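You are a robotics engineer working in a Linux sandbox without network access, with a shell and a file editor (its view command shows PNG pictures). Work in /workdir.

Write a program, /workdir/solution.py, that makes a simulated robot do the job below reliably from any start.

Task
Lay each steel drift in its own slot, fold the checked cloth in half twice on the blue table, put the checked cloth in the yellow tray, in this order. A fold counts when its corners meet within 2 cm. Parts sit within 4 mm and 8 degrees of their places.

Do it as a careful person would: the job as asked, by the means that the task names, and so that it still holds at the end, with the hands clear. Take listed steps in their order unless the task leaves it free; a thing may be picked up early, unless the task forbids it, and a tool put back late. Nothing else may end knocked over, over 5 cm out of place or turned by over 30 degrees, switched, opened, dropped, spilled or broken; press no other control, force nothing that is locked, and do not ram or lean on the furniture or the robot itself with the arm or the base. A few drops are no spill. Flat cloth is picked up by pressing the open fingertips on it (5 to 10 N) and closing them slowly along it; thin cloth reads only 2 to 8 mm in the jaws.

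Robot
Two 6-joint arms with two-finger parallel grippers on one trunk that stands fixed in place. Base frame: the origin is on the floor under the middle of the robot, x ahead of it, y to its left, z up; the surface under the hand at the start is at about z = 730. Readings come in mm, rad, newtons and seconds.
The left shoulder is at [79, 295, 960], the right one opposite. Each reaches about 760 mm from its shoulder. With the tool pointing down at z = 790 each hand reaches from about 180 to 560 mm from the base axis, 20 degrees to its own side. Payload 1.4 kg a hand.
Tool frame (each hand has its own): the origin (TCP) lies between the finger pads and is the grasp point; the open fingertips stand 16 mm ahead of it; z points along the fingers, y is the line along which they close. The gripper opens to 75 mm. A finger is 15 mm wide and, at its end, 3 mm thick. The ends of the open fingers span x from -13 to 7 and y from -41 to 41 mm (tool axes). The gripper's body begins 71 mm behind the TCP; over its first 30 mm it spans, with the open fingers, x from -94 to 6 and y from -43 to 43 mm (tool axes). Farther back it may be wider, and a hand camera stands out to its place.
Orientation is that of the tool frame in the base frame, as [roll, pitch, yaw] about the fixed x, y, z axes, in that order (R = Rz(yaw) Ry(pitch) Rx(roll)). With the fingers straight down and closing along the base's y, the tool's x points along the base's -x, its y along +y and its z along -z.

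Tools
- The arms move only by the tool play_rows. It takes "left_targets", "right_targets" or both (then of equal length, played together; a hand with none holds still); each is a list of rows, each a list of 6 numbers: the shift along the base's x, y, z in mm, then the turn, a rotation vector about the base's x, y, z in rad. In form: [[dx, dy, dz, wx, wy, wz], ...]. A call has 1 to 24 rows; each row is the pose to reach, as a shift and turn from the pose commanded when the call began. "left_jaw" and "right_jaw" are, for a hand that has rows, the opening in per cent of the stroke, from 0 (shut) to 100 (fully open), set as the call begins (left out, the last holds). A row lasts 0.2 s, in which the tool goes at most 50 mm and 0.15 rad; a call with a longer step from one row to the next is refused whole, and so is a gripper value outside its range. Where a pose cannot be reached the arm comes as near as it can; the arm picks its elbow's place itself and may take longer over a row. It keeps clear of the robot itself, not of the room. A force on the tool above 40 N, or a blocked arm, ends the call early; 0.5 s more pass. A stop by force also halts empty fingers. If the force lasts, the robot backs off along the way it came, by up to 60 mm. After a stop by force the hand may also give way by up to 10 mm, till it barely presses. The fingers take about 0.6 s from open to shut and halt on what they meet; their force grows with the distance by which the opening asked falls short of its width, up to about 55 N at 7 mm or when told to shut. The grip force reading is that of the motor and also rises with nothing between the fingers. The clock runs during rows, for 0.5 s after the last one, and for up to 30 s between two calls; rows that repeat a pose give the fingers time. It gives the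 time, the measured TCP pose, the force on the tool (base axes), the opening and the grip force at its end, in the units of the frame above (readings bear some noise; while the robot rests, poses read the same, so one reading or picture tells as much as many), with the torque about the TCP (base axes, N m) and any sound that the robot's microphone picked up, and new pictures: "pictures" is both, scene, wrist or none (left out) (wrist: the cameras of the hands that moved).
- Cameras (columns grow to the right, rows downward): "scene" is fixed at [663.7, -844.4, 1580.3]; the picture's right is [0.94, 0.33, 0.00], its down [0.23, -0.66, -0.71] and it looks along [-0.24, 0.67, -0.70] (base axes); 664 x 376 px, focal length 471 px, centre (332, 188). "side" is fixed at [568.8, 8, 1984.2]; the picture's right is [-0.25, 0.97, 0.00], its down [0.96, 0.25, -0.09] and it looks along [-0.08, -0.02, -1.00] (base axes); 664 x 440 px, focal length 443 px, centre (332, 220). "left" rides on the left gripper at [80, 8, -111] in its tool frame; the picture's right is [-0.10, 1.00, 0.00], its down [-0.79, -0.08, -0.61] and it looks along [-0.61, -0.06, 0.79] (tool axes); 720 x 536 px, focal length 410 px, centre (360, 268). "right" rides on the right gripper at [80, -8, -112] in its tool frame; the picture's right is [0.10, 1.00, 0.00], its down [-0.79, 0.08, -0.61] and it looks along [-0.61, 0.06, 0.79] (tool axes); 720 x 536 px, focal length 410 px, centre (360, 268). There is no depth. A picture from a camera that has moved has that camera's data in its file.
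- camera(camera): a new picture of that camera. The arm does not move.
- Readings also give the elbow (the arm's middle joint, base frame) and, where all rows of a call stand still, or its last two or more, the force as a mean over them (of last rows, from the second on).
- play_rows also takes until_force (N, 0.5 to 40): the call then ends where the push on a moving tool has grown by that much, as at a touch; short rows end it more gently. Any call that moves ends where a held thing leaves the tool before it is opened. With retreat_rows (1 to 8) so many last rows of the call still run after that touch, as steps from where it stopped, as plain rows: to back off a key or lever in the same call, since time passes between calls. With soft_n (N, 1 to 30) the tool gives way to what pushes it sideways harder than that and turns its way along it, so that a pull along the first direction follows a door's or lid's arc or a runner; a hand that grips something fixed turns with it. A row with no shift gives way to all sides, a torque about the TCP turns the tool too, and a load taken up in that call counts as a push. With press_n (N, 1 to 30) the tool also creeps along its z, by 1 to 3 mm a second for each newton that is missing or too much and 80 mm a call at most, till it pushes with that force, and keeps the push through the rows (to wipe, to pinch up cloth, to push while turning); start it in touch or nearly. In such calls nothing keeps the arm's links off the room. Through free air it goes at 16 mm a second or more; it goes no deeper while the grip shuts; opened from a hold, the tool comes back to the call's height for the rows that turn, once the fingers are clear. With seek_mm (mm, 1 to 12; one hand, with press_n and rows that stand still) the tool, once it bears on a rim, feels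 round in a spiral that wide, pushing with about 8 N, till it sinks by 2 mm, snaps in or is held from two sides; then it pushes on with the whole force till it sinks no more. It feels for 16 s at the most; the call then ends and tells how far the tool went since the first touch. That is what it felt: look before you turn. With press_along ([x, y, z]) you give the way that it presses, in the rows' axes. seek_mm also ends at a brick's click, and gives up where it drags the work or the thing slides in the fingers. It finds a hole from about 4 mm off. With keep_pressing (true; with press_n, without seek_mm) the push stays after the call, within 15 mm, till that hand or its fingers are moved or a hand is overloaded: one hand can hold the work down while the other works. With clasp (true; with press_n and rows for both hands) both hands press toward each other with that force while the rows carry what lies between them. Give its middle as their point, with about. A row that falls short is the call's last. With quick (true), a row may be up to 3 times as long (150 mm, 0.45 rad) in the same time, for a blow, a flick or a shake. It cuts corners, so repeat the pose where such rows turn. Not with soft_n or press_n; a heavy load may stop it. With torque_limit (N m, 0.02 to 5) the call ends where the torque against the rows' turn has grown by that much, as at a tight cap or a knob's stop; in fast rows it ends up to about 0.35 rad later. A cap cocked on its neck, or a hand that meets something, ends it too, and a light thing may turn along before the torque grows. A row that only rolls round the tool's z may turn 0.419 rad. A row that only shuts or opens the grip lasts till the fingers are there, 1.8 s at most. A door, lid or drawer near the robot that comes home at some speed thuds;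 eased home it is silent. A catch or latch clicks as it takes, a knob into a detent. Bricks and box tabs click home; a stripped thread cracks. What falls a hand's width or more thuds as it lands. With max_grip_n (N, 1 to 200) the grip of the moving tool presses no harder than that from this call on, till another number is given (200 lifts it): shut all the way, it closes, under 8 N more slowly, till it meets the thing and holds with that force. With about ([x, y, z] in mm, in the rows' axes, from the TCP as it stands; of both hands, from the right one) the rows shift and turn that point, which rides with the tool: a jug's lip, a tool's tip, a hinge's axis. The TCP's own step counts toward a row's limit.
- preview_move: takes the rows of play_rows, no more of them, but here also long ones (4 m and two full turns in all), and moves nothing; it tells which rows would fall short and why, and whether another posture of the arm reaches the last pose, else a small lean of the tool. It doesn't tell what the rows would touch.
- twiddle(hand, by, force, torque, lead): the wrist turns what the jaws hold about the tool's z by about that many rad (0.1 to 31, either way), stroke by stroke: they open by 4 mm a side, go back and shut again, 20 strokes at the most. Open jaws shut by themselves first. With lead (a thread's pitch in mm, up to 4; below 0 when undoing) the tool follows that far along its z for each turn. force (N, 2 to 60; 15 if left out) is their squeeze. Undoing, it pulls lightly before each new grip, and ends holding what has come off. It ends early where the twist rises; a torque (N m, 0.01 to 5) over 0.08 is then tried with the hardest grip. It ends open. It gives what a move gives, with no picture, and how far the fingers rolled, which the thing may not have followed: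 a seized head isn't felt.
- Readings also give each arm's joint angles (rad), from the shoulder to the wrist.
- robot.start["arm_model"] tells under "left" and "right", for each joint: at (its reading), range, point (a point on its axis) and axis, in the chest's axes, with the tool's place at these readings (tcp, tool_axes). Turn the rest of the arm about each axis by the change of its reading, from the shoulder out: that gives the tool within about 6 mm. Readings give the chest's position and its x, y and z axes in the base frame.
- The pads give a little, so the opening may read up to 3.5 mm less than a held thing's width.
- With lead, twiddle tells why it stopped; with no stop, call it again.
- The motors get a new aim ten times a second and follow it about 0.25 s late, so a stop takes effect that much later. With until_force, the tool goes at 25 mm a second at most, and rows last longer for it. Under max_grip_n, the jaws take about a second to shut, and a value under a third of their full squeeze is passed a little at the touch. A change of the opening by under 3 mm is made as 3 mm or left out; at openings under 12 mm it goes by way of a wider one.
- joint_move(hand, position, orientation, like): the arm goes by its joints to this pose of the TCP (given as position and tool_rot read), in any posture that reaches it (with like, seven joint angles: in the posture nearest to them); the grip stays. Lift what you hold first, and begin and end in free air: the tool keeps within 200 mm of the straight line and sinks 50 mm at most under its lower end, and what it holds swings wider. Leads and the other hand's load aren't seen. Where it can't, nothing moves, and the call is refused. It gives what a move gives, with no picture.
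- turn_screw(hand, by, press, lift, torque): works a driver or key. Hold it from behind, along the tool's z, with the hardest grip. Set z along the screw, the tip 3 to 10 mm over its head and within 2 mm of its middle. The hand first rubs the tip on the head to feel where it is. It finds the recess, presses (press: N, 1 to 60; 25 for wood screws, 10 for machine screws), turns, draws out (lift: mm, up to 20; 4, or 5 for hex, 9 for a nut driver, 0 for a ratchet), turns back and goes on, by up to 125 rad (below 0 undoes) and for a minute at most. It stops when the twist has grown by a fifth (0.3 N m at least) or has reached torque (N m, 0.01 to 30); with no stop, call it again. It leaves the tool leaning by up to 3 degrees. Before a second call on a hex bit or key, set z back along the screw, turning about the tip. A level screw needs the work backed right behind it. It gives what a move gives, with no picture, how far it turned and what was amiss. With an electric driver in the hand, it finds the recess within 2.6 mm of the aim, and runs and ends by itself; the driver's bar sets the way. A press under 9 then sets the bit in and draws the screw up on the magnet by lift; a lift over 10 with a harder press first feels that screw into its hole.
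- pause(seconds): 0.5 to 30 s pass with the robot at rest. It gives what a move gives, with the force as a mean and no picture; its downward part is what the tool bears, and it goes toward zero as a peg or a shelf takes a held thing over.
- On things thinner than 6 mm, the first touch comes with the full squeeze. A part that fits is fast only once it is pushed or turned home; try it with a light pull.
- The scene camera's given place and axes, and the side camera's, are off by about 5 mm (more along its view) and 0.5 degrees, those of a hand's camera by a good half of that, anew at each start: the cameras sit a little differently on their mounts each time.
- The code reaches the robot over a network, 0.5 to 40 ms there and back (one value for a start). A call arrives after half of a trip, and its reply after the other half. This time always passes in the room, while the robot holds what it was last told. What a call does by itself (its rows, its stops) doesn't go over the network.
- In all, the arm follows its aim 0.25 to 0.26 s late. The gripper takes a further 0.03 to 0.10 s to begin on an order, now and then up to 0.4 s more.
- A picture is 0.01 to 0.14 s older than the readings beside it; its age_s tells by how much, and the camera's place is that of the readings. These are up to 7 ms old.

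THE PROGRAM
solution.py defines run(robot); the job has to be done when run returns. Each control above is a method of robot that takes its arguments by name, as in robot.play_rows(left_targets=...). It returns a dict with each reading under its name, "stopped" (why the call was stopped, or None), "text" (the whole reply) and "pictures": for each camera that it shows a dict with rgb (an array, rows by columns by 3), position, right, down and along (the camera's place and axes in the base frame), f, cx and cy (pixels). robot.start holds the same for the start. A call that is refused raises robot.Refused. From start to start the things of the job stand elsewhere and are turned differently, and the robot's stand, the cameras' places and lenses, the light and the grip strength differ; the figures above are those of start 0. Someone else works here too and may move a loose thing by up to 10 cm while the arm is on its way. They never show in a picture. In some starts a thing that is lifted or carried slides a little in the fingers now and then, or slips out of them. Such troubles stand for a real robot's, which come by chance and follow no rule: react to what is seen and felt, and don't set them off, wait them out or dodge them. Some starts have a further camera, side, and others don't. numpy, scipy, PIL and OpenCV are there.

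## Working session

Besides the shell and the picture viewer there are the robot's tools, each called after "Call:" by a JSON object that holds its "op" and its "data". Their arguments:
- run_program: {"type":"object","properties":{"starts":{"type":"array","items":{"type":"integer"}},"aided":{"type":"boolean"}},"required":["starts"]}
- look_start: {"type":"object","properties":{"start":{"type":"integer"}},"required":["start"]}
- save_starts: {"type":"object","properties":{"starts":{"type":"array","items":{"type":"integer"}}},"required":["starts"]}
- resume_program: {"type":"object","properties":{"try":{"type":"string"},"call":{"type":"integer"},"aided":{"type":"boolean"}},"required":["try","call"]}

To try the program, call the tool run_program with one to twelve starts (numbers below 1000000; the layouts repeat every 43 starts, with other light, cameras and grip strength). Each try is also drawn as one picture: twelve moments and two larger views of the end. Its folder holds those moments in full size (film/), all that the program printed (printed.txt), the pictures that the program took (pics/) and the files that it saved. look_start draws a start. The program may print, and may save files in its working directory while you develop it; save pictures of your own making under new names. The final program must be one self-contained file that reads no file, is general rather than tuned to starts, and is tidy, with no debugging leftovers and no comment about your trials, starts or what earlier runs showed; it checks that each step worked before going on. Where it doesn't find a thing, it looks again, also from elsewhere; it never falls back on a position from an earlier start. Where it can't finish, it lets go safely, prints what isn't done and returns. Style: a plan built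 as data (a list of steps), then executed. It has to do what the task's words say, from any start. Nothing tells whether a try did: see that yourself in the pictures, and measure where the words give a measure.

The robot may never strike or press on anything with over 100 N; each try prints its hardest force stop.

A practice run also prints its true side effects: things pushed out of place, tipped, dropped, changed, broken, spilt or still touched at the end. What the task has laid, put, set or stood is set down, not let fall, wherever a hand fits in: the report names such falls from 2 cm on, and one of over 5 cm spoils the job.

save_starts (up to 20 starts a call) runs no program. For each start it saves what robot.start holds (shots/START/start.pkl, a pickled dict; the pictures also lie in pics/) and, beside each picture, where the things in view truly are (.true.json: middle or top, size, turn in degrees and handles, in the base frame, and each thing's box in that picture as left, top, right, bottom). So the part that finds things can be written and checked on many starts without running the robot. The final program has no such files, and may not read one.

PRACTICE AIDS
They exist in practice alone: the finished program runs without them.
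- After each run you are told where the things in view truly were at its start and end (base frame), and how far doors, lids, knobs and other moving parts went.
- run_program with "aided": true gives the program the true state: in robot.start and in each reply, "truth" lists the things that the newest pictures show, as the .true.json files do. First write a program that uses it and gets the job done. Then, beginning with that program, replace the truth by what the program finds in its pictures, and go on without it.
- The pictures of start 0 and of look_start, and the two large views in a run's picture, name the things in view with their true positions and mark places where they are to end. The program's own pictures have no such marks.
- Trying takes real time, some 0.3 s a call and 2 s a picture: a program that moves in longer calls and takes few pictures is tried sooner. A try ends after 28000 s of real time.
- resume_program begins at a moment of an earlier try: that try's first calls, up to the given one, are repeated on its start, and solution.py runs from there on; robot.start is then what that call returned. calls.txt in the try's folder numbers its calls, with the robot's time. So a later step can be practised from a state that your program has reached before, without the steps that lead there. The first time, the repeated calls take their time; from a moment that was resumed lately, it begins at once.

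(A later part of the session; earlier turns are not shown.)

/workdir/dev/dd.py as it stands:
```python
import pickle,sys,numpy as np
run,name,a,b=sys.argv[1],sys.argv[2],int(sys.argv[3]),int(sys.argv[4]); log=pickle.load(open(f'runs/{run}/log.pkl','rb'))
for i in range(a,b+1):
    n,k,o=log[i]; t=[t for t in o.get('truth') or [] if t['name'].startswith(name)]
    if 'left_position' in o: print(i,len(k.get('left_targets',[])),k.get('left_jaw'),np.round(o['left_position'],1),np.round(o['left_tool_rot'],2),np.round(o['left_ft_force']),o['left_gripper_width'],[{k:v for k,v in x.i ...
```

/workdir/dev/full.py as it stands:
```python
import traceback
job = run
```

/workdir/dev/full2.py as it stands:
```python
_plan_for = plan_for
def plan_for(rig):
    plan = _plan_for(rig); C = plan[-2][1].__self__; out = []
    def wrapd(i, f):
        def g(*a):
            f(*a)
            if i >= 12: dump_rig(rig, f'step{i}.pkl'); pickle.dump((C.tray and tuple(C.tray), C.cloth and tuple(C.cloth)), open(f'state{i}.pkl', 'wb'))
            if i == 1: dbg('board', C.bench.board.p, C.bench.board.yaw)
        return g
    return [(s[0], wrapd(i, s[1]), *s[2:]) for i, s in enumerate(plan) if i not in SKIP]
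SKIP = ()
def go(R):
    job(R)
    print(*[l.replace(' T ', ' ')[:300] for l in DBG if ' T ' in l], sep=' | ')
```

```bash
cd /workdir; grep -v "pull\|aside" runs/117_start223/dbg.txt | sed 's/np.float[0-9]*//g' | sed -n '/ unseat stubby/,$p' | cut -c1-150 | head -60; python3 dev/dd.py 117_start223 stubby 250 262 | cut -c1-230; grep -h pull runs/117_*/dbg.txt | awk '$3==11{print int($4+100.5)-100}' | sort -n | uniq -c
```

```text
231 T unseat stubby
233 hover stubby ('stubby', (0.68), (1.6))
245 picked False 27.7
256 survey 0 [('stubby', (1.6))]
258 hover stubby ('stubby', (0.49), (1.1))
259 odd stopped in row 6 (left hand): the force on the tool passed its limit at 40 N (the readings are from after the 
276 aim left [ 5.8  0.2  4.6 -0.1 -1.  -0.1]
277 hover stubby ('stubby', (0.6), (1.3))
283 picked True 16.8
284 odd stopped in row 5 (left hand): the held thing left the tool; the commanded pose is now the measured one
290 aim left [-1.4 -1.1 -1.9 -0.1  0.3 -0.1]
297 survey 0 [('stubby', (1.5))]
299 hover stubby ('stubby', (0.65), (1.6))
306 picked True 16.8
308 ins stubby 0.58 True [-1.   0.  -0.3  0.2 -0.2 -0.3]
318 seated stubby 0.73 0.73 [-1.8  0.9 -0. ] 0.0
318 step 10 see the stubby drift into its slot
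320 seated tiny 0.7 0.7 [-1.5 -0.1  0. ] -0.01
320 T unseat tiny
322 hover tiny ('tiny', (0.66), (1.6))
328 picked False 27.9
339 survey 0 [('tiny', (1.0))]
341 hover tiny ('tiny', (0.56), (0.9))
349 trouble a pose is out of the left arm's reach
357 survey 0 [('tiny', (0.9))]
359 hover tiny None
371 survey 1 [('tiny', (1.6))]
373 hover tiny None
389 survey 2 [('tiny', (1.0))]
389 hover tiny None
405 survey 3 [('tiny', (0.8))]
407 hover tiny None
407 trouble the tiny drift is not to be found
415 survey 0 [('tiny', (1.0))]
417 hover tiny None
429 survey 1 [('tiny', (1.0))]
431 hover tiny None
447 survey 2 [('tiny', (1.0))]
447 hover tiny None
463 survey 3 []
463 trouble the tiny drift is not to be found
471 survey 0 [('tiny', (1.0))]
473 hover tiny ('tiny', (0.75), (0.7))
478 picked False 0.0
489 survey 0 [('tiny', (0.8))]
491 hover tiny None
503 survey 1 [('tiny', (0.9))]
505 hover tiny None
521 survey 2 [('tiny', (1.1))]
521 hover tiny None
537 survey 3 [('tiny', (1.1))]
539 hover tiny None
539 trouble the tiny drift is not to be found
547 survey 0 [('tiny', (0.8))]
547 hover tiny None
559 survey 1 [('tiny', (0.9))]
561 hover tiny None
577 survey 2 [('tiny', (1.1))]
577 hover tiny None
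593 survey 3 []
250 1 None [438.9 367.6 940.6] [ 3.13 -0.02  3.14] [-0.  0. -1.] 74.6 [{'centre': [629.0, 239.0, 754.0], 'yaw': -5.0, 'tilt': 59, 'foot_top_z': [742.0, 766.0]}] 
251 6 100.0 [302.1 377.3 950.1] [ 3.13 -0.   -3.14] [2. 0. 1.] 74.6 [{'centre': [629.0, 239.0, 754.0], 'yaw': -5.0, 'tilt': 59, 'foot_top_z': [742.0, 766.0]}] 
252 1 None [301.9 377.3 950. ] [ 3.13 -0.   -3.14] [ 0. -0.  1.] 74.6 [{'centre': [629.0, 239.0, 754.0], 'yaw': -5.0, 'tilt': 59, 'foot_top_z': [742.0, 766.0]}] 
253 6 100.0 [306.8 226.9 944.9] [3.09 0.01 3.13] [-1.  1. -1.] 74.6 [{'centre': [629.0, 239.0, 754.0], 'yaw': -5.0, 'tilt': 59, 'foot_top_z': [742.0, 766.0]}] 
254 1 None [306.8 226.8 944.8] [3.09 0.01 3.13] [-1.  1.  0.] 74.6 [{'centre': [629.0, 239.0, 754.0], 'yaw': -5.0, 'tilt': 59, 'foot_top_z': [742.0, 766.0]}] 
255 6 100.0 [445.1 215.2 949.8] [3.1  0.01 3.14] [-1.  1. -1.] 74.6 [{'centre': [629.0, 239.0, 754.0], 'yaw': -5.0, 'tilt': 59, 'foot_top_z': [742.0, 766.0]}] 
256 1 None [445.2 215.3 949.3] [3.1  0.01 3.14] [-2.  1.  0.] 74.6 [{'centre': [629.0, 239.0, 754.0], 'yaw': -5.0, 'tilt': 59, 'foot_top_z': [742.0, 766.0]}] 
257 6 100.0 [574.4 243.1 824.8] [3.12 0.18 3.04] [ 6. -1.  0.] 74.6 [{'centre': [629.0, 239.0, 754.0], 'yaw': -5.0, 'tilt': 59, 'foot_top_z': [742.0, 766.0]}] 
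258 1 None [576.4 243.  821.5] [3.12 0.18 3.04] [ 5. -2. -0.] 74.6 [{'centre': [629.0, 239.0, 754.0], 'yaw': -5.0, 'tilt': 59, 'foot_top_z': [742.0, 766.0]}] 
259 6 53.333333333333336 [624.3 246.3 785.3] [3.12 0.42 3.07] [-4.  1.  0.] 39.8 [{'centre': [629.0, 239.0, 754.0], 'yaw': -5.0, 'tilt': 59, 'foot_top_z': [742.0, 766.0]}] stopped in row 6 (left hand): the force on the too
260 2 None [627.7 247.1 782.1] [3.12 0.42 3.07] [-2.  0.  0.] 39.8 [{'centre': [629.0, 239.0, 754.0], 'yaw': -5.0, 'tilt': 59, 'foot_top_z': [742.0, 766.0]}] 
261 2 None [625.8 247.7 778.7] [3.12 0.41 3.07] [-4.  1.  1.] 39.8 [{'centre': [629.0, 239.0, 754.0], 'yaw': -5.0, 'tilt': 59, 'foot_top_z': [742.0, 766.0]}] 
262 3 None [625.6 249.  762.4] [3.11 0.42 3.07] [-1. -1.  0.] 39.8 [{'centre': [629.0, 239.0, 754.0], 'yaw': -5.0, 'tilt': 59, 'foot_top_z': [742.0, 766.0]}] 
      2 -9
      3 -7
     12 -6
     24 -5
      8 -4
```

```bash
cd /workdir; ls; wc -l src/*; cat mkfinal.sh mkfull.sh
```

```text
__pycache__
dev
mk.sh
mkfinal.sh
mkfull.sh
pics
runs
shots
solution.py
src
start0
  230 src/10_geom.py
  124 src/20_table.py
  367 src/30_arm.py
   37 src/40_survey.py
  180 src/50_board.py
  363 src/55_drifts.py
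  112 src/60_cloth.py
  430 src/65_fold.py
   45 src/90_plan.py
 1888 total
#!/bin/bash
cd /workdir; cat src/[1-9]*.py | grep -vE '^\s*(dbg|truth)\(' > solution.py; python3 -m py_compile solution.py; grep -nE 'dbg|truth|REC\b|X\[' solution.py; python3 -m pyflakes solution.py 2>/dev/null
#!/bin/bash
# development build: final code with its hooks
cd /workdir; cat src/[1-9]*.py dev/full.py dev/rec.py dev/full2.py $1 > solution.py; python3 -m py_compile solution.py
```

```bash
cd /workdir; cat src/55_drifts.py
```

```text
# ---------------------------------------------------------------- handling the drifts

NEAR_FOCUS, MID_FOCUS, FAR_FOCUS = np.array([[-24.0, 0, 94], [-40, 0, 150], [-45, 0, 220]])
CARRY, BALANCE = TABLE + 42, -5


def dip_of(drift):
    """The slope at which a drift goes into its slot."""
    return 0.01 + 15 / drift.length


def spine(drift, pose, count=7):
    return pose(np.linspace(-0.5, 0.5, count)[:, None] * [drift.length, 0, 0])


def aligned(hand, held, centre, axis):
    """The hand pose nearest to this one that puts the held drift's middle at centre, along the line axis."""
    now = (hand * held).R[:, 0]
    turn = np.cross(now, axis * np.sign(now @ axis))
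    R = rot(unit(turn) * np.arcsin(norm(turn))) @ hand.R
    return Pose(centre - R @ held.p, R)


def without_checks(view):
    """The picture's red alone, in which the cloth looks plain."""
    view = copy.copy(view)
    view.log = view.log[..., [0, 0, 0]]
    return view


class Workbench:
    """The board and the drifts, worked by the left hand."""

    def __init__(self, rig):
        self.rig, self.arm = rig, rig.left
        self.loose, self.laid, self.taken_afresh = {}, [], None
        self.board = self.cloth = None

    def find_board(self):
        for focus in (MID_FOCUS, FAR_FOCUS, NEAR_FOCUS):
            self.rig.park(*self.rig.arms)
            scene = self.rig.scene()
            self.cloth = cv2.dilate(cloth_mask(self.rig.table, scene).astype(np.uint8), disk(5)) > 0
            board = spot_board(self.rig.table, scene)[1]
            view = self.rig.look_at(self.arm, board.p, focus)
            if view:
                camera, _, contrast = fit_board(view, board, [6, 6, 0.5, 0.001, 0.001, 0.03])
                if contrast > 0.55:
                    board = view.pose * camera.inv() * board
                    self.board = flat_pose(at(board.p, SLOT_FLOOR), board.yaw)
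                    return
        raise Trouble("the board with the slots is not to be seen")

    def slot(self, drift):
        return self.board * flat_pose([0, drift.slot, HEX_FLAT], 0)

    def without_laid(self, view):
        view = copy.copy(view)
        view.hidden = view.hidden.copy()
        for drift in self.laid:
            cover(view, drift, self.slot(drift), view.hidden)
        return view

    def without_board(self, view, solids):
        view = self.without_laid(view)
        for solid in view.project(self.board(solids)):
            fill(view.hidden, solid)
        view.hidden = cv2.dilate(view.hidden, disk(1))
        return view

    def steel(self, view, seen):
        """Whether this is grey steel, rather than an empty slot that feigns a drift's outline."""
        board = self.board([[x, y, 0] for x in (-60, -10, 0, 10, 60) for y in range(-108, 109, 4)])
        body = seen.pose([[x, 0, 3] for x in np.linspace(5, seen.drift.length - 30, 25) - seen.drift.length / 2])
        wood, metal = (sample(warmth(view.log), view.project(points))[view.shows(points)] for points in (board, body))
        return len(wood) < 30 or len(metal) < 5 or np.percentile(wood, 70) - np.median(metal) > 0.22

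    def recognise(self, view, bar, length):
        if bar.p[2] < SLOT_FLOOR and sample(np.float32(self.cloth), cell_of(bar.p[None, :2]))[0] > 0:
            view = without_checks(view)
        seen = identify(self.without_laid(view), bar, length, [drift for drift in DRIFTS if drift not in self.laid])
        return seen if seen and (bar.p[2] < SLOT_FLOOR or self.steel(view, seen)) else None

    def slot_in(self, view, drift, pose, spread):
        """The slot of a drift that is at this pose, where the picture shows it; None if it does not."""
        hidden = cv2.dilate(cover(view, drift, pose, self.without_laid(view).hidden), disk(2))
        camera, _, contrast = fit_board(view, self.board, np.repeat([2.5, 0.008], 3) * spread, hidden)
        return view.pose * camera.inv() * self.slot(drift) if contrast > 0.55 else None

    def survey(self, effort):
        """Look over the left part of the table for loose drifts; with more effort from elsewhere and farther round."""
        rig, table = self.rig, self.rig.table
        corner = np.array([table.near_corner[0], table.far_corner[1]])
        spots = [corner + spot for spot in ((200, -170), (60, -160), (60, -320), (200, -330))]
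        spots += [self.board.p[:2] + [0, y] for y in (-70, 70)] * (effort > 0)
        spots += [corner + (x, -480) for x in (220, 80)] * (effort > 1)
        yaws = np.roll([0.0, -0.6, 0.6], -effort)
        views = [rig.look_at(self.arm, at(spot, TABLE), MID_FOCUS if effort % 2 else FAR_FOCUS, yaws) for spot in spots]
        views = [self.without_laid(view) for view in views if view]
        top = table.holds(PLAN_VIEW, -25) & (PLAN_VIEW[..., :2] < table.far_corner - 18).all(2)
        on_board = (abs(self.board.inv()(PLAN_VIEW)[..., :2]) < BOARD_SIZE / 2 + 25).all(2)
        box = [[[x, y, z] for x in (-87, 87) for y in (-117, 117) for z in (-16, 1)]]
        self.loose = {}
        on_cloth = cv2.dilate(np.uint8(self.cloth), disk(12)) > 0
        bare = [self.without_board(view, box) for view in views]
        zones = [(bare, top & ~self.cloth, TABLE), ([without_checks(view) for view in bare], on_cloth, TABLE + 1),
                 ([self.without_board(view, BRACKET_BLOCKS) for view in views], on_board, SLOT_FLOOR + 4)]
        for pictures, allowed, z in zones:
            for bar, length in spot_bars(pictures, allowed, z + HEX_FLAT, self.missing()):
                if not self.missing():
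                    return
                around = bar([[x, y, 0] for x in np.linspace(-length / 2 - 12, length / 2 + 12, 5) for y in (-9, 9)])
                view = max(views, key=lambda view: view.shows(around).sum() - norm(view.pose.p - bar.p) / 100)
                self.note(self.recognise(view, bar, length))

    def missing(self):
        """The drifts that are neither laid nor seen beyond doubt."""
        return [drift for drift in DRIFTS
                if drift not in self.laid and (drift not in self.loose or self.loose[drift].evidence < drift.length)]

    def note(self, seen):
        if seen and seen.evidence > getattr(self.loose.get(seen.drift), "evidence", 0):
            self.loose[seen.drift] = seen

    def find(self, drift):
        """The drift as a close look shows it just now."""
        for effort in range(-1, 4):
            if effort >= 0:
                self.survey(effort)
                dbg('survey', effort, [(d.name, round(s.evidence / d.length, 1)) for d, s in self.loose.items()])
            if drift in self.loose:
                pose = self.loose.pop(drift).pose
                yaws = sorted(wrap(pose.yaw + np.array([0, np.pi])), key=abs)
                turns = [*np.roll([0, -0.4, 0.4], -max(effort, 0)), 1.2, -1.2]
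                view = self.rig.look_at(self.arm, pose.p, NEAR_FOCUS, [yaw + turn for turn in turns for yaw in yaws])
                seen = view and self.recognise(view, flat_pose(pose.p, pose.yaw), drift.length)
                dbg('hover', drift.name, seen and (seen.drift.name, round(seen.contrast, 2), round(seen.evidence / seen.drift.length, 1)))
                if seen and seen.drift is drift:
                    return seen
                self.note(seen)
        raise Trouble(f"the {drift.name} drift is not to be found")

    def slot_tilts(self, drift):
        """Tilts at which the hand may take this drift so as to reach its slot."""
        slot = self.slot(drift)
        return [tilt - dip_of(drift) for tilt in np.arange(0.35, 0.82, 0.05) if self.rig.reaches(
            self.arm, tips_at(slot.p + [6, 0, 20], wrap(slot.yaw, np.pi), tilt), bend=0.75)][:4]

    def grip_point(self, pose, places):
        """Where the fingertips go for a drift at this pose: beside one of these places along it, by choice the one
        that balances it, and clear of the brackets. None if these bar them all."""
        if pose.p[2] < SLOT_FLOOR:
            point = pose([BALANCE, 0, 0])
            return at(point, max(point[2] - HEX_FLAT, TABLE))
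        walls = pose.inv()(self.board(BRACKET_EDGES.reshape(-1, 3)))[:, :2]
        for along in sorted(places, key=lambda along: abs(along - BALANCE)):
            point, barred = pose([along, 0, 0]), (abs(walls - [along, 0]) < [14, 22]).all(1).any()
            height = max(point[2] - HEX_FLAT, SLOT_FLOOR + SLOT_DEPTH * barred) + 1.5
            if height < point[2] - 3:
                return at(point, height)
        return None

    def grasp(self, pose, tilts, skews=(0.0,), places=range(BALANCE - 1, 2)):
        """A hand pose that takes a drift lying at this pose, by choice with its butt toward the camera."""
        point = self.grip_point(pose, places)
        for skew, turn, tilt in itertools.product(skews, (0, np.pi), tilts if point is not None else ()):
            hand = tips_at(point + UP * 6 * abs(np.sin(tilt)), pose.yaw + skew + turn, tilt)
            if self.rig.reaches(self.arm, hand, hand.shifted(UP * 45)):
                return hand
        return None

    def room(self, hand):
        """The gap that the lowered fingers leave to the board and to the other drifts."""
        tips = hand([[x, y, TIP[2]] for x in (-12, 0, 12) for y in (-26, -20, 20, 26)])
        gaps = [norm((spine(drift, seen.pose, 25)[:, None] - tips)[..., :2]).min() - HEX_CORNER
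                for drift, seen in self.loose.items()]
        if tips[:, 2].min() < SLOT_FLOOR - 3:
            gaps.append((abs(self.board.inv()(tips)[:, :2]) - BOARD_SIZE / 2).max(1).min())
        return min(gaps + [2.5])

    def holds(self):
        return 9 < self.arm.opening < 24

    def pick(self, seen, hand):
        """Take the drift and lift it. Returns its pose in the hand, or None."""
        rig, arm, across = self.rig, self.arm, hand.R[:, 1]
        aside = max(np.arange(-15, 16), key=lambda aside: self.room(hand.shifted(across * aside)) - 0.2 * abs(aside))
        hand = hand.shifted(across * aside)
        dbg('aside', aside)
        rig.travel(arm, hand.shifted(UP * 45), hand.shifted(UP * 22), jaw=40, hold=1)
        rig.settle({arm: hand.shifted(UP * 22)}, 1.5, 2)
        rig.move({arm: [hand.shifted(UP * 5)]}, pace=8)
        if seen.pose.p[2] < SLOT_FLOOR:
            rig.press({arm: hand}, -1.5 * UP)
        else:
            rig.settle({arm: hand}, 1.2)
        for side in np.array([1, -1]) * (np.sign(aside) or 1):
            if arm.pose.p[2] > hand.p[2] + 6:
                rig.press({arm: hand}, across * side * 5 - UP * 2)
                rig.press({arm: Pose(at(arm.pose.p, hand.p[2]), hand.R)}, -2.5 * UP)
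        if arm.pose.p[2] > hand.p[2] + 6:
            return None
        rig.stay([arm], 5, jaw=0, max_grip_n=200)
        if not self.holds():
            return None
        held = arm.pose.inv() * seen.pose
        held = aligned(held, flat_pose([0, 0, 0], 0), held.p * [1, 0, 1], unit(held.R[:, 0] * [1, 0, 1]))
        arm.load = 0.018 * (seen.drift.length - 26)
        hand = Pose(at(arm.pose.p, hand.p[2]), hand.R)
        rig.move({arm: [hand.shifted(UP * max(CARRY + HEX_FLAT - seen.pose.p[2], 22))]}, pace=15)
        return held if self.holds() else None

    def let_go(self):
        arm = self.arm
        arm.load = 0.0
        self.rig.play({arm: [arm.read] * 2})
        self.rig.stay([arm], 4, jaw=max(30, arm.opening + 8))
        self.rig.move({arm: [arm.pose.shifted(UP * np.clip(TABLE + 75 - arm.pose.p[2], 10, 50))]}, pace=12)

    def set_down(self, pose):
        """Carry what is held to where the hand has this pose, and stand it on the table."""
        self.rig.travel(self.arm, pose.shifted(UP * (CARRY - TABLE)), pace=25)
        if self.holds():
            self.rig.move({self.arm: [pose.shifted(UP * 5)]}, pace=8)
            self.rig.press({self.arm: pose}, -1.5 * UP)

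    def turn_round(self, seen):
        """Move a drift that lies awkwardly to a free place where it can be taken for its slot."""
        drift, table = seen.drift, self.rig.table
        hand = self.grasp(seen.pose, (0.2, 0.1, 0.3, 0.0, 0.4, -0.1, 0.5, 0.6, -0.2, -0.3), (0, 0.2, -0.2, 0.45, -0.45),
                          range(7 - drift.length // 2, drift.length // 2 - 29))
        if hand is None:
            raise Trouble(f"the {drift.name} drift is out of reach")
        others = np.vstack([spine(other, s.pose) for other, s in self.loose.items()]
                           + [PLAN_VIEW[self.cloth][::20], self.board(BRACKET_BLOCKS[:, 0])])
        places = [flat_pose([table.near_corner[0] + x, table.far_corner[1] - y, TABLE + HEX_FLAT], yaw)
                  for x in (90, 130, 170) for y in range(130, 380, 40) for yaw in (0, -0.7, 0.7, -1.4, 1.4)]
        tilts = self.slot_tilts(drift)
        for place in sorted(places, key=lambda place: -min(norm(spine(drift, place)[:, None] - others).min(), 70)):
            turn = place.yaw - heading(-hand.R[:, 0])
            lying = flat_pose(place.p, seen.pose.yaw + turn)
            goal = lying * flat_pose(seen.pose.p, seen.pose.yaw).inv() * hand
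            if self.rig.reaches(self.arm, goal, goal.shifted(UP * 45)) and self.grasp(lying, tilts):
                if self.pick(seen, hand):
                    self.set_down(goal)
                    self.loose[drift] = seen._replace(pose=lying)
                return self.let_go()
        raise Trouble(f"there is no room to turn the {drift.name} drift")

    def in_hand(self, view, drift, held, spread):
        """The held drift in this picture: about where it was taken, unless it plainly fits better along its line."""
        taken = self.arm.pose * held

        def fit(along):
            return max((fit_drift(view, drift, taken * Pose([along, 0, 0], rot([roll, 0, 0])),
                                  [3, 0.5, 1.5, 0.1, 0.04, 0.01], spread) for roll in (0, np.pi / 6)),
                       key=lambda seen: seen.evidence)

        fits = [fit(0)]
        if fits[0].contrast < 0.5 and drift is not self.taken_afresh:
            fits += map(fit, np.arange(-drift.length / 2, drift.length / 2, 7))
            dbg('wide', fits[0].contrast, [(int(taken.inv()(o.pose.p)[0]), round(float(o.contrast), 2)) for o in sorted(fits, key=lambda o: -o.contrast)[:4]])
        return max(fits, key=lambda seen: seen.contrast - 0.15 * (norm(seen.pose.p - taken.p) > 10))

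    def insert(self, drift, held):
        """Carry the held drift to its slot, dip its near end in and draw it to the slot's end."""
        rig, arm, slot = self.rig, self.arm, self.slot(drift)
        hand = flat_pose([0, 0, 0], wrap(slot.yaw, np.pi) - heading(-arm.pose.R[:, 0])) * arm.pose
        ahead, dip = np.sign(slot.R[0, 0]), dip_of(drift)

        def goal(along, lift):
            sloped = aligned(hand, held, slot([ahead * along, 0, 0]), slot.R @ [ahead * np.cos(dip), 0, np.sin(dip)])
            tip = (sloped * held)([drift.length / 2, 0, 0])[2] - drift.pin
            lowest = min((sloped * held)(drift_corners(drift))[..., 2].min(), tip)
            return sloped.shifted(UP * (slot.p[2] - HEX_FLAT + lift - lowest))

        above = goal(6, CARRY - SLOT_FLOOR - 3)
        if not rig.reaches(arm, above, goal(5, 0), bend=0.4):
            return False
        rig.travel(arm, above, pace=25, hold=2)
        for spread in (1, 2, 3):
            if not self.holds():
                return False
            view = rig.snap(arm)
            seen = self.in_hand(view, drift, held, spread)
            found = self.slot_in(view, drift, seen.pose, spread)
            dbg('ins', drift.name, seen.contrast, bool(found), (arm.pose * held).step_to(seen.pose) * DEG)
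            if seen.contrast > 0.42 and norm(seen.pose.p - (arm.pose * held).p) > 10:
                self.taken_afresh = drift
                return False
            slot = found or slot
            if found and seen.contrast > 0.42:
                held = arm.pose.inv() * seen.pose
                break
        self.taken_afresh = None
        if not rig.reaches(arm, goal(5, 10), goal(5, 0), bend=0.35):
            return False
        rig.move({arm: [goal(5, 10), goal(5, 0)]}, pace=5, hold=1)
        for along, pull, weight in ((4, 0, 2), (-1.4, 4, 1.5), (-1.4, 5.5, 0.5), (-1.4, 8, 1), (-1.4, 11, 1)):
            dbg('pull', pull, ahead * slot.inv()((arm.pose * held).p)[0])
            if self.holds() and (pull < 10 or ahead * slot.inv()((arm.pose * held).p)[0] > -1.4):
                rig.press({arm: goal(along, 0)}, slot.R @ [-ahead * pull, 0, -weight], rows=3)
        return True

    def seated(self, drift):
        """Whether the drift lies flat in its slot: plainly so in a look along it, or else in one from the side."""
        if drift in self.laid:
            self.laid.remove(drift)
        best = None
        for yaws, least, lead in (((0, -0.4, 0.4), 0.62, 0.025), ((1.1, -1.1, 0.8, -0.8, 0.5, -0.5, 0), 0.5, 0.05)):
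            view = self.rig.look_at(self.arm, self.slot(drift).p, NEAR_FOCUS, yaws)
            slot = view and self.slot_in(view, drift, self.slot(drift), 1.5)
            if not slot:
                continue
            fits = [fit_drift(view, drift, slot * flat_pose([0, 0, 0], turn) * pose,
                              [3.5 if pose.p.any() else 1.5, 1, 0.02, 0.002, 0.0002, 0.015], above=slot.p[2] - 1)
                    for pose in resting_poses(drift) for turn in (0, np.pi)]
            flat, likeliest = (max(some, key=lambda seen: seen.contrast) for some in (fits[:2], fits))
            dbg('seated', drift.name, flat.contrast, likeliest.contrast, slot.inv()(flat.pose.p), heading(-self.arm.pose.R[:, 0]))
            if not best and not self.steel(view, likeliest):
                return False
            best = best or likeliest
            if flat.contrast > max(least, likeliest.contrast - lead) and norm(flat.pose.p - slot.p) < 3.2:
                self.laid.append(drift)
                return True
        if best and best.contrast > 0.5:
            self.loose[drift] = best
        return False

    def attempt(self, drift, insist):
        """One try at getting a drift into its slot. Unless told to insist, one that lies awkwardly is left."""
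        seen = self.find(drift)
        hand = self.grasp(seen.pose, self.slot_tilts(drift))
        if hand is None and not insist:
            self.loose[drift] = seen
            return True
        if hand is None:
            self.turn_round(seen)
            return False
        held = self.pick(seen, hand)
        dbg('picked', bool(held), self.arm.opening)
        inserted = held and self.insert(drift, held)
        if held and not inserted and self.holds():
            self.set_down(hand)
        self.let_go()
        return bool(inserted) and self.seated(drift)

    def lay(self, drift, insist):
        if drift in self.laid and self.seated(drift):
            return
        trouble = Trouble(f"the {drift.name} drift will not go into its slot")
        for _ in range(8 if insist else 2):
            try:
                if self.attempt(drift, insist):
                    return
            except Trouble as error:
                trouble = error
                dbg('trouble', error)
                self.rig.put_down(self.arm)
        if insist:
            raise trouble
```

```bash
cd /workdir; cat src/50_board.py src/90_plan.py src/40_survey.py
```

```text
# ---------------------------------------------------------------- finding the board and the drifts

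Drift = namedtuple("Drift", "name length pin slot")
DRIFTS = [Drift("tiny", 62, 2.5, -96), Drift("stubby", 84, 3.3, -48), Drift("short", 106, 4.1, 0),
          Drift("medium", 128, 5.1, 48), Drift("long", 150, 5.7, 96)]
HEX_CORNER, HEX_FLAT, PIN_LENGTH = 9.24, 8.0, 24.2
SLOT_FLOOR, SLOT_DEPTH = TABLE + 16.0, 8.0
BOARD_SIZE = np.array([168.0, 227.0])


def brackets():
    """The edges and the solid blocks of the brackets that form the slots, in the board's frame."""
    edges, blocks = [], []
    for drift in DRIFTS:
        end = drift.length / 2 + 1.4
        plan = np.array([(18, -14), (end + 4, -14), (end + 4, 14), (18, 14),
                         (18, 10), (end, 10), (end, -10), (18, -10)])
        for side in (-1, 1):
            low, high = (np.c_[plan * [side, 1] + [0, drift.slot], np.full(8, z)] for z in (0, SLOT_DEPTH))
            for k in range(8):
                edges += [*pieces(low[k - 1], low[k], 14), *pieces(high[k - 1], high[k], 14), [low[k], high[k]]]
            blocks += [np.vstack([low[k], high[k]]) for k in ([0, 1, 6, 7], [1, 2, 5, 6], [2, 3, 4, 5])]
    return np.array(edges), np.array(blocks)


BRACKET_EDGES, BRACKET_BLOCKS = brackets()


def spot_board(table, scene):
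    """The board's rough pose: where a fixed picture best matches the pattern of its brackets."""
    light = sample(scene.log.mean(2), scene.project(PLAN_VIEW + np.float32([0, 0, SLOT_FLOOR + 6 - TABLE])))
    light = light - blur(light, 4)
    best = (0.0, None)
    for yaw in np.radians(np.arange(-180, 180, 3)):
        pattern = np.zeros((141, 141), np.float32)
        for block in flat_pose([0, 0, 0], yaw)(BRACKET_BLOCKS):
            fill(pattern, block[:, 1::-1] / CELL + 70)
        match = cv2.matchTemplate(light, blur(pattern, 1) - blur(pattern, 4), cv2.TM_CCOEFF_NORMED)
        _, score, _, cell = cv2.minMaxLoc(match * table.top[70:-70, 70:-70])
        if score > best[0]:
            best = (score, flat_pose(at(point_of(np.add(cell, 70)), SLOT_FLOOR), yaw))
    return best


def fit_board(view, board, sigma, hidden=None):
    """Shift and turn the camera till the brackets fit. Returns its pose, the covariance and the contrast."""
    edges, blocks = board(BRACKET_EDGES), board(BRACKET_BLOCKS)

    def outline(x):
        seen = view.seen_from(view.pose.moved(x))
        solid = view.blank()
        for block in seen.project(blocks):
            fill(solid, block)
        segments = seen.project(edges)
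        inner, outer = (sample(solid.astype(np.float32), segments.mean(1) + side * normals(segments))
                        for side in (1.8, -1.8))
        use = (abs(inner - outer) > 0.95) & seen.shows(edges, hidden).all(1)
        use &= norm(segments[:, 1] - segments[:, 0]) > 4
        return edges[use], (inner - outer)[use]

    step, covariance, _, found = fit_edges(view, outline, lambda x, e: view.seen_from(view.pose.moved(x)).project(e),
                                           sigma)
    return view.pose.moved(step), covariance, found.mean() if len(found) > 25 else 0.0


def drift_corners(drift):
    """Rings of six corners along the drift; its x axis points to the pin."""
    half, turn = drift.length / 2, np.arange(6) * np.pi / 3
    rings = [(-half, 0.75), (3 - half, 1), (half - PIN_LENGTH - 6, 1), (half - PIN_LENGTH, 0.65)]
    return np.array([np.c_[np.full(6, x), HEX_CORNER * scale * np.cos(turn), HEX_CORNER * scale * np.sin(turn)]
                     for x, scale in rings])


def drift_edges(drift, eye):
    """The edges of a drift that show from the point eye, given in its own frame."""
    rings, half = drift_corners(drift), drift.length / 2
    outward = np.cross(np.roll(rings[:-1], -1, 1) - rings[:-1], rings[1:] - rings[:-1])
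    front = np.vstack([[eye[0] < -half] * 6, ((eye - rings[:-1]) * outward).sum(2) > 0,
                       [eye[0] > half - PIN_LENGTH] * 6])
    edges = [[rings[i, k], rings[i, (k + 1) % 6]] for i in range(4) for k in range(6) if front[i:i + 2, k].any()]
    for i in range(3):
        for k in range(6):
            if front[i + 1, k] or front[i + 1, k - 1]:
                edges += list(pieces(rings[i, k], rings[i + 1, k], 14))
    turn = np.arctan2(eye[2], eye[1]) + np.arange(-2, 7) * np.pi / 4
    tip = np.c_[np.full(9, half), drift.pin * np.cos(turn), drift.pin * np.sin(turn)]
    for k in (0, 4):
        edges += list(pieces(tip[k] - [PIN_LENGTH - 3, 0, 0], tip[k], 11))
    return np.array(edges + [tip[k:k + 2] for k in range(8 if eye[0] > half else 4)])


def cover(view, drift, pose, mask):
    """Paint a drift's outline into a mask of this picture."""
    rings = drift_corners(drift)
    return fill(mask, view.project(pose(np.vstack([*rings, rings[3] + [PIN_LENGTH, 0, 0]]))))


Sighting = namedtuple("Sighting", "drift pose contrast evidence")


def fit_drift(view, drift, pose, sigma, search=1.0, above=0.0):
    """Fit a drift near this pose, by its edges above a height; sigma is for shifts and turns along its own axes."""
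    def placed(x):
        return pose * Pose(x[:3], rot(x[3:]))

    def outline(x):
        edges = drift_edges(drift, placed(x).inv()(view.pose.p))
        edges = edges[(view.shows(placed(x)(edges)) & (placed(x)(edges)[..., 2] > above)).all(1)]
        return edges, np.zeros(len(edges))

    step, _, edges, found = fit_edges(view, outline, lambda x, e: view.project(placed(x)(e)), sigma, search=search)
    if len(edges) < 10:
        return Sighting(drift, pose, 0.0, 0.0)
    along, half = edges[..., 0].mean(1), drift.length / 2
    parts = [along < 3.5 - half, (along > 3.5 - half) & (along < half - 31), abs(along - half + 27) < 4,
             along > half - 22]
    contrast = np.mean([found[part].mean() for part in parts if part.sum() > 2] or [0.0])
    return Sighting(drift, placed(step), contrast, norm(edges[:, 1] - edges[:, 0]) @ (found - 0.35))


def spot_bars(views, allowed, z, drifts):
    """Places in the plan view where these pictures show long parallel edges, as (pose, length), best first."""
    points = PLAN_VIEW + np.float32([0, 0, z - TABLE])
    flow, count = np.zeros(allowed.shape, np.complex64), np.zeros(allowed.shape, np.float32)
    for view in views:
        ray = points - view.pose.p
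        shown = view.shows(points) & (-ray[..., 2] > 0.55 * norm(ray)) & allowed
        shown = cv2.erode(shown.astype(np.uint8), disk(1)) * (ray[..., 2] / norm(ray)) ** 4
        down, right = np.gradient(view.log - blur(view.log, 2.5), axis=(0, 1))
        uu, uv, vv = (sample(blur((a * b).mean(2), 1.2), view.project(points))
                      for a, b in ((right, right), (right, down), (down, down)))
        u, v = np.moveaxis(np.add(*(np.gradient(view.project(points), axis=k) * 1j ** k for k in (0, 1))), 2, 0)
        slope = 2 * (uu * u * u + 2 * uv * u * v + vv * v * v) / (abs(u) ** 2 + abs(v) ** 2 + 1e-9)
        flow += shown * slope / (abs(slope) + 0.018 ** 2)
        count += shown
    if not count.any():
        return
    cells = np.argwhere(count)[:, ::-1]
    middle, size = (cells.min(0) + cells.max(0)) / 2, int(norm(np.ptp(cells, axis=0))) + 2
    flow /= np.maximum(count, 1e-6)
    cost = np.where(count, 0.2, 0.05)
    for _ in range(20):
        best = (8.0, None, None)
        for yaw in np.radians(np.arange(0, 180, 5)):
            turn = rot(UP * -yaw)[:2, :2]
            back = np.c_[turn, middle - turn @ [size / 2, size / 2]]
            gain = cv2.warpAffine((-(flow * np.exp(-2j * yaw)).real - cost).astype(np.float32), back, (size, size),
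                                  flags=cv2.WARP_INVERSE_MAP | cv2.INTER_LINEAR)
            for drift in drifts:
                _, score, _, cell = cv2.minMaxLoc(cv2.boxFilter(gain, -1, (9, int(drift.length / CELL) | 1),
                                                                normalize=False))
                if score > best[0]:
                    best = (score, flat_pose(at(point_of(back @ [*cell, 1]), z), yaw), drift.length)
        if best[1] is None:
            return
        yield best[1:]
        taken = (abs(best[1].inv()(points)[..., :2]) < [best[2] / 2 + 12, 22]).all(2)
        flow[taken], cost[taken] = 0, 0.6


def identify(view, bar, length, drifts):
    """The drift, and its way round, that fits this bar best; None if none fits."""
    loose = [0.3, 0.01, 0.003] if bar.p[2] < TABLE + HEX_FLAT + 2 else [3, 0.2, 0.08]
    tries = [fit_drift(view, drift, bar * flat_pose([0, 0, 0], turn),
                       [7 + abs(drift.length - length) / 4, 3.5, *loose, 0.04])
             for drift in drifts if abs(drift.length - length) < 50 for turn in (0, np.pi)]
    seen = max(tries, key=lambda sighting: sighting.evidence, default=None)
    return seen if seen and seen.evidence / seen.drift.length > max(0.55, (0.55 - seen.contrast) / 0.15) else None


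def resting_poses(drift):
    """How a drift can lie at its slot: flat, with its butt up on a bracket, or with its pin up on one."""
    half, poses = drift.length / 2, []
    for shift in (0, -3, 3, -13, 13, -24, 24):
        pivot = np.array([half - 30 if shift < 0 else -half, 0, -HEX_FLAT])
        slope = 7 / (drift.length - 30) if shift < 0 else -np.sign(shift) * drift.pin / (drift.length - shift)
        poses.append(Pose(pivot + [shift, 0, 0], rot([0, slope, 0])) * Pose(-pivot, np.eye(3)))
    return poses


# ---------------------------------------------------------------- the job

def plan_for(rig):
    """The steps of the job: what each achieves, what does it, and with what."""
    bench = Workbench(rig)
    laundry = Laundry(rig, bench)
    return [
        ("locate the hands on the table", calibrate, rig),
        ("find the board with the slots", bench.find_board),
        *[(f"lay the {drift.name} drift if it lies handy", bench.lay, drift, False) for drift in DRIFTS[::-1]],
        *[(f"see the {drift.name} drift into its slot", bench.lay, drift, True) for drift in DRIFTS[::-1]],
        ("find the tray", laundry.find_tray),
        ("fold the cloth once", laundry.first_fold),
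        ("fold the cloth again", laundry.second_fold),
        ("turn the folded cloth to the tray", laundry.turn_packet),
        ("put the cloth in the tray", laundry.put_away),
        ("take the hands clear", rig.park, *rig.arms),
    ]


def give_up(rig):
    """Set down whatever the hands hold and take them clear, as far as that can be done."""
    for action, arm in itertools.product((rig.put_down, rig.park), rig.arms):
        try:
            action(arm)
        except (Trouble, rig.robot.Refused) as error:
            print(f"The {arm.name} hand stays where it is: {error}.")


def run(robot):
    rig = Rig(robot)
    plan = plan_for(rig)
    for index, (aim, action, *arguments) in enumerate(plan):
        try:
            action(*arguments)
            dbg('step', index, aim)
        except Exception as error:
            dbg('T FAILED', repr(error), traceback.format_exc())
            print(f"Could not {aim}: {error}.")
            give_up(rig)
            print("Not done:", "; ".join(step[0] for step in plan[index:]))
            return
    print("The drifts lie in their slots, and the folded cloth lies in the tray.")


# ---------------------------------------------------------------- getting to know the arms

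def calibrate(rig):
    """Map the table, then let both hands look at it from several sides to learn their true poses."""
    rig.park(*rig.arms)
    scene = rig.scene()
    table = rig.table = Table(scene)
    near, middle = table.near_corner[0], table.far_corner[1] - TABLE_SIZE[1] / 2
    looks = {rig.left: [(500, 250, 900, 0.0, 0.2), (near + 90, middle + 230, 880, 0.0, 0.0),
                        (near + 170, middle + 400, 880, -0.9, 0.0), (near + 190, middle + 130, 880, 0.9, 0.0),
                        (560, 200, 820, -0.3, 0.4)],
             rig.right: [(500, -250, 900, 0.0, 0.2), (400, 0, 880, 0.9, 0.0), (380, -230, 860, 1.8, 0.0),
                         (560, -130, 820, 0.3, 0.4)]}
    taken = []
    for arm, places in looks.items():
        for *p, yaw, tilt in places:
            pose = hand_pose(p, yaw, tilt)
            if arm.joints_for(pose) is not None:
                rig.move({arm: [pose]}, jaw=STROKE)
                taken.append((arm, arm.q, rig.look(arm)))
        rig.park(arm)
    for _ in range(3):
        tilt = sum((view.fix.scene_tilt for _, _, view in taken if view.fix), np.eye(2, 3) / 0.01 ** 2)
        scene.pose = scene.pose.moved(np.r_[0, 0, 0, 2 * np.linalg.solve(tilt[:, :2], tilt[:, 2]), 0])
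        rig.table = Table(scene)
        for arm in rig.arms:
            arm.fixes = []
        for arm, q, view in sorted(taken, key=lambda look: look[2].fix is None):
            if not view.fix and arm.fixes:
                view.pose = arm.forward(q)[0].moved(arm.error(q)) * arm.mount
            rig.place(arm, q, view)
    for arm in rig.arms:
        if len(arm.fixes) < 2:
            raise Trouble(f"the {arm.name} hand's camera cannot find the table")
    return [view for arm, _, view in taken if arm is rig.left]
```

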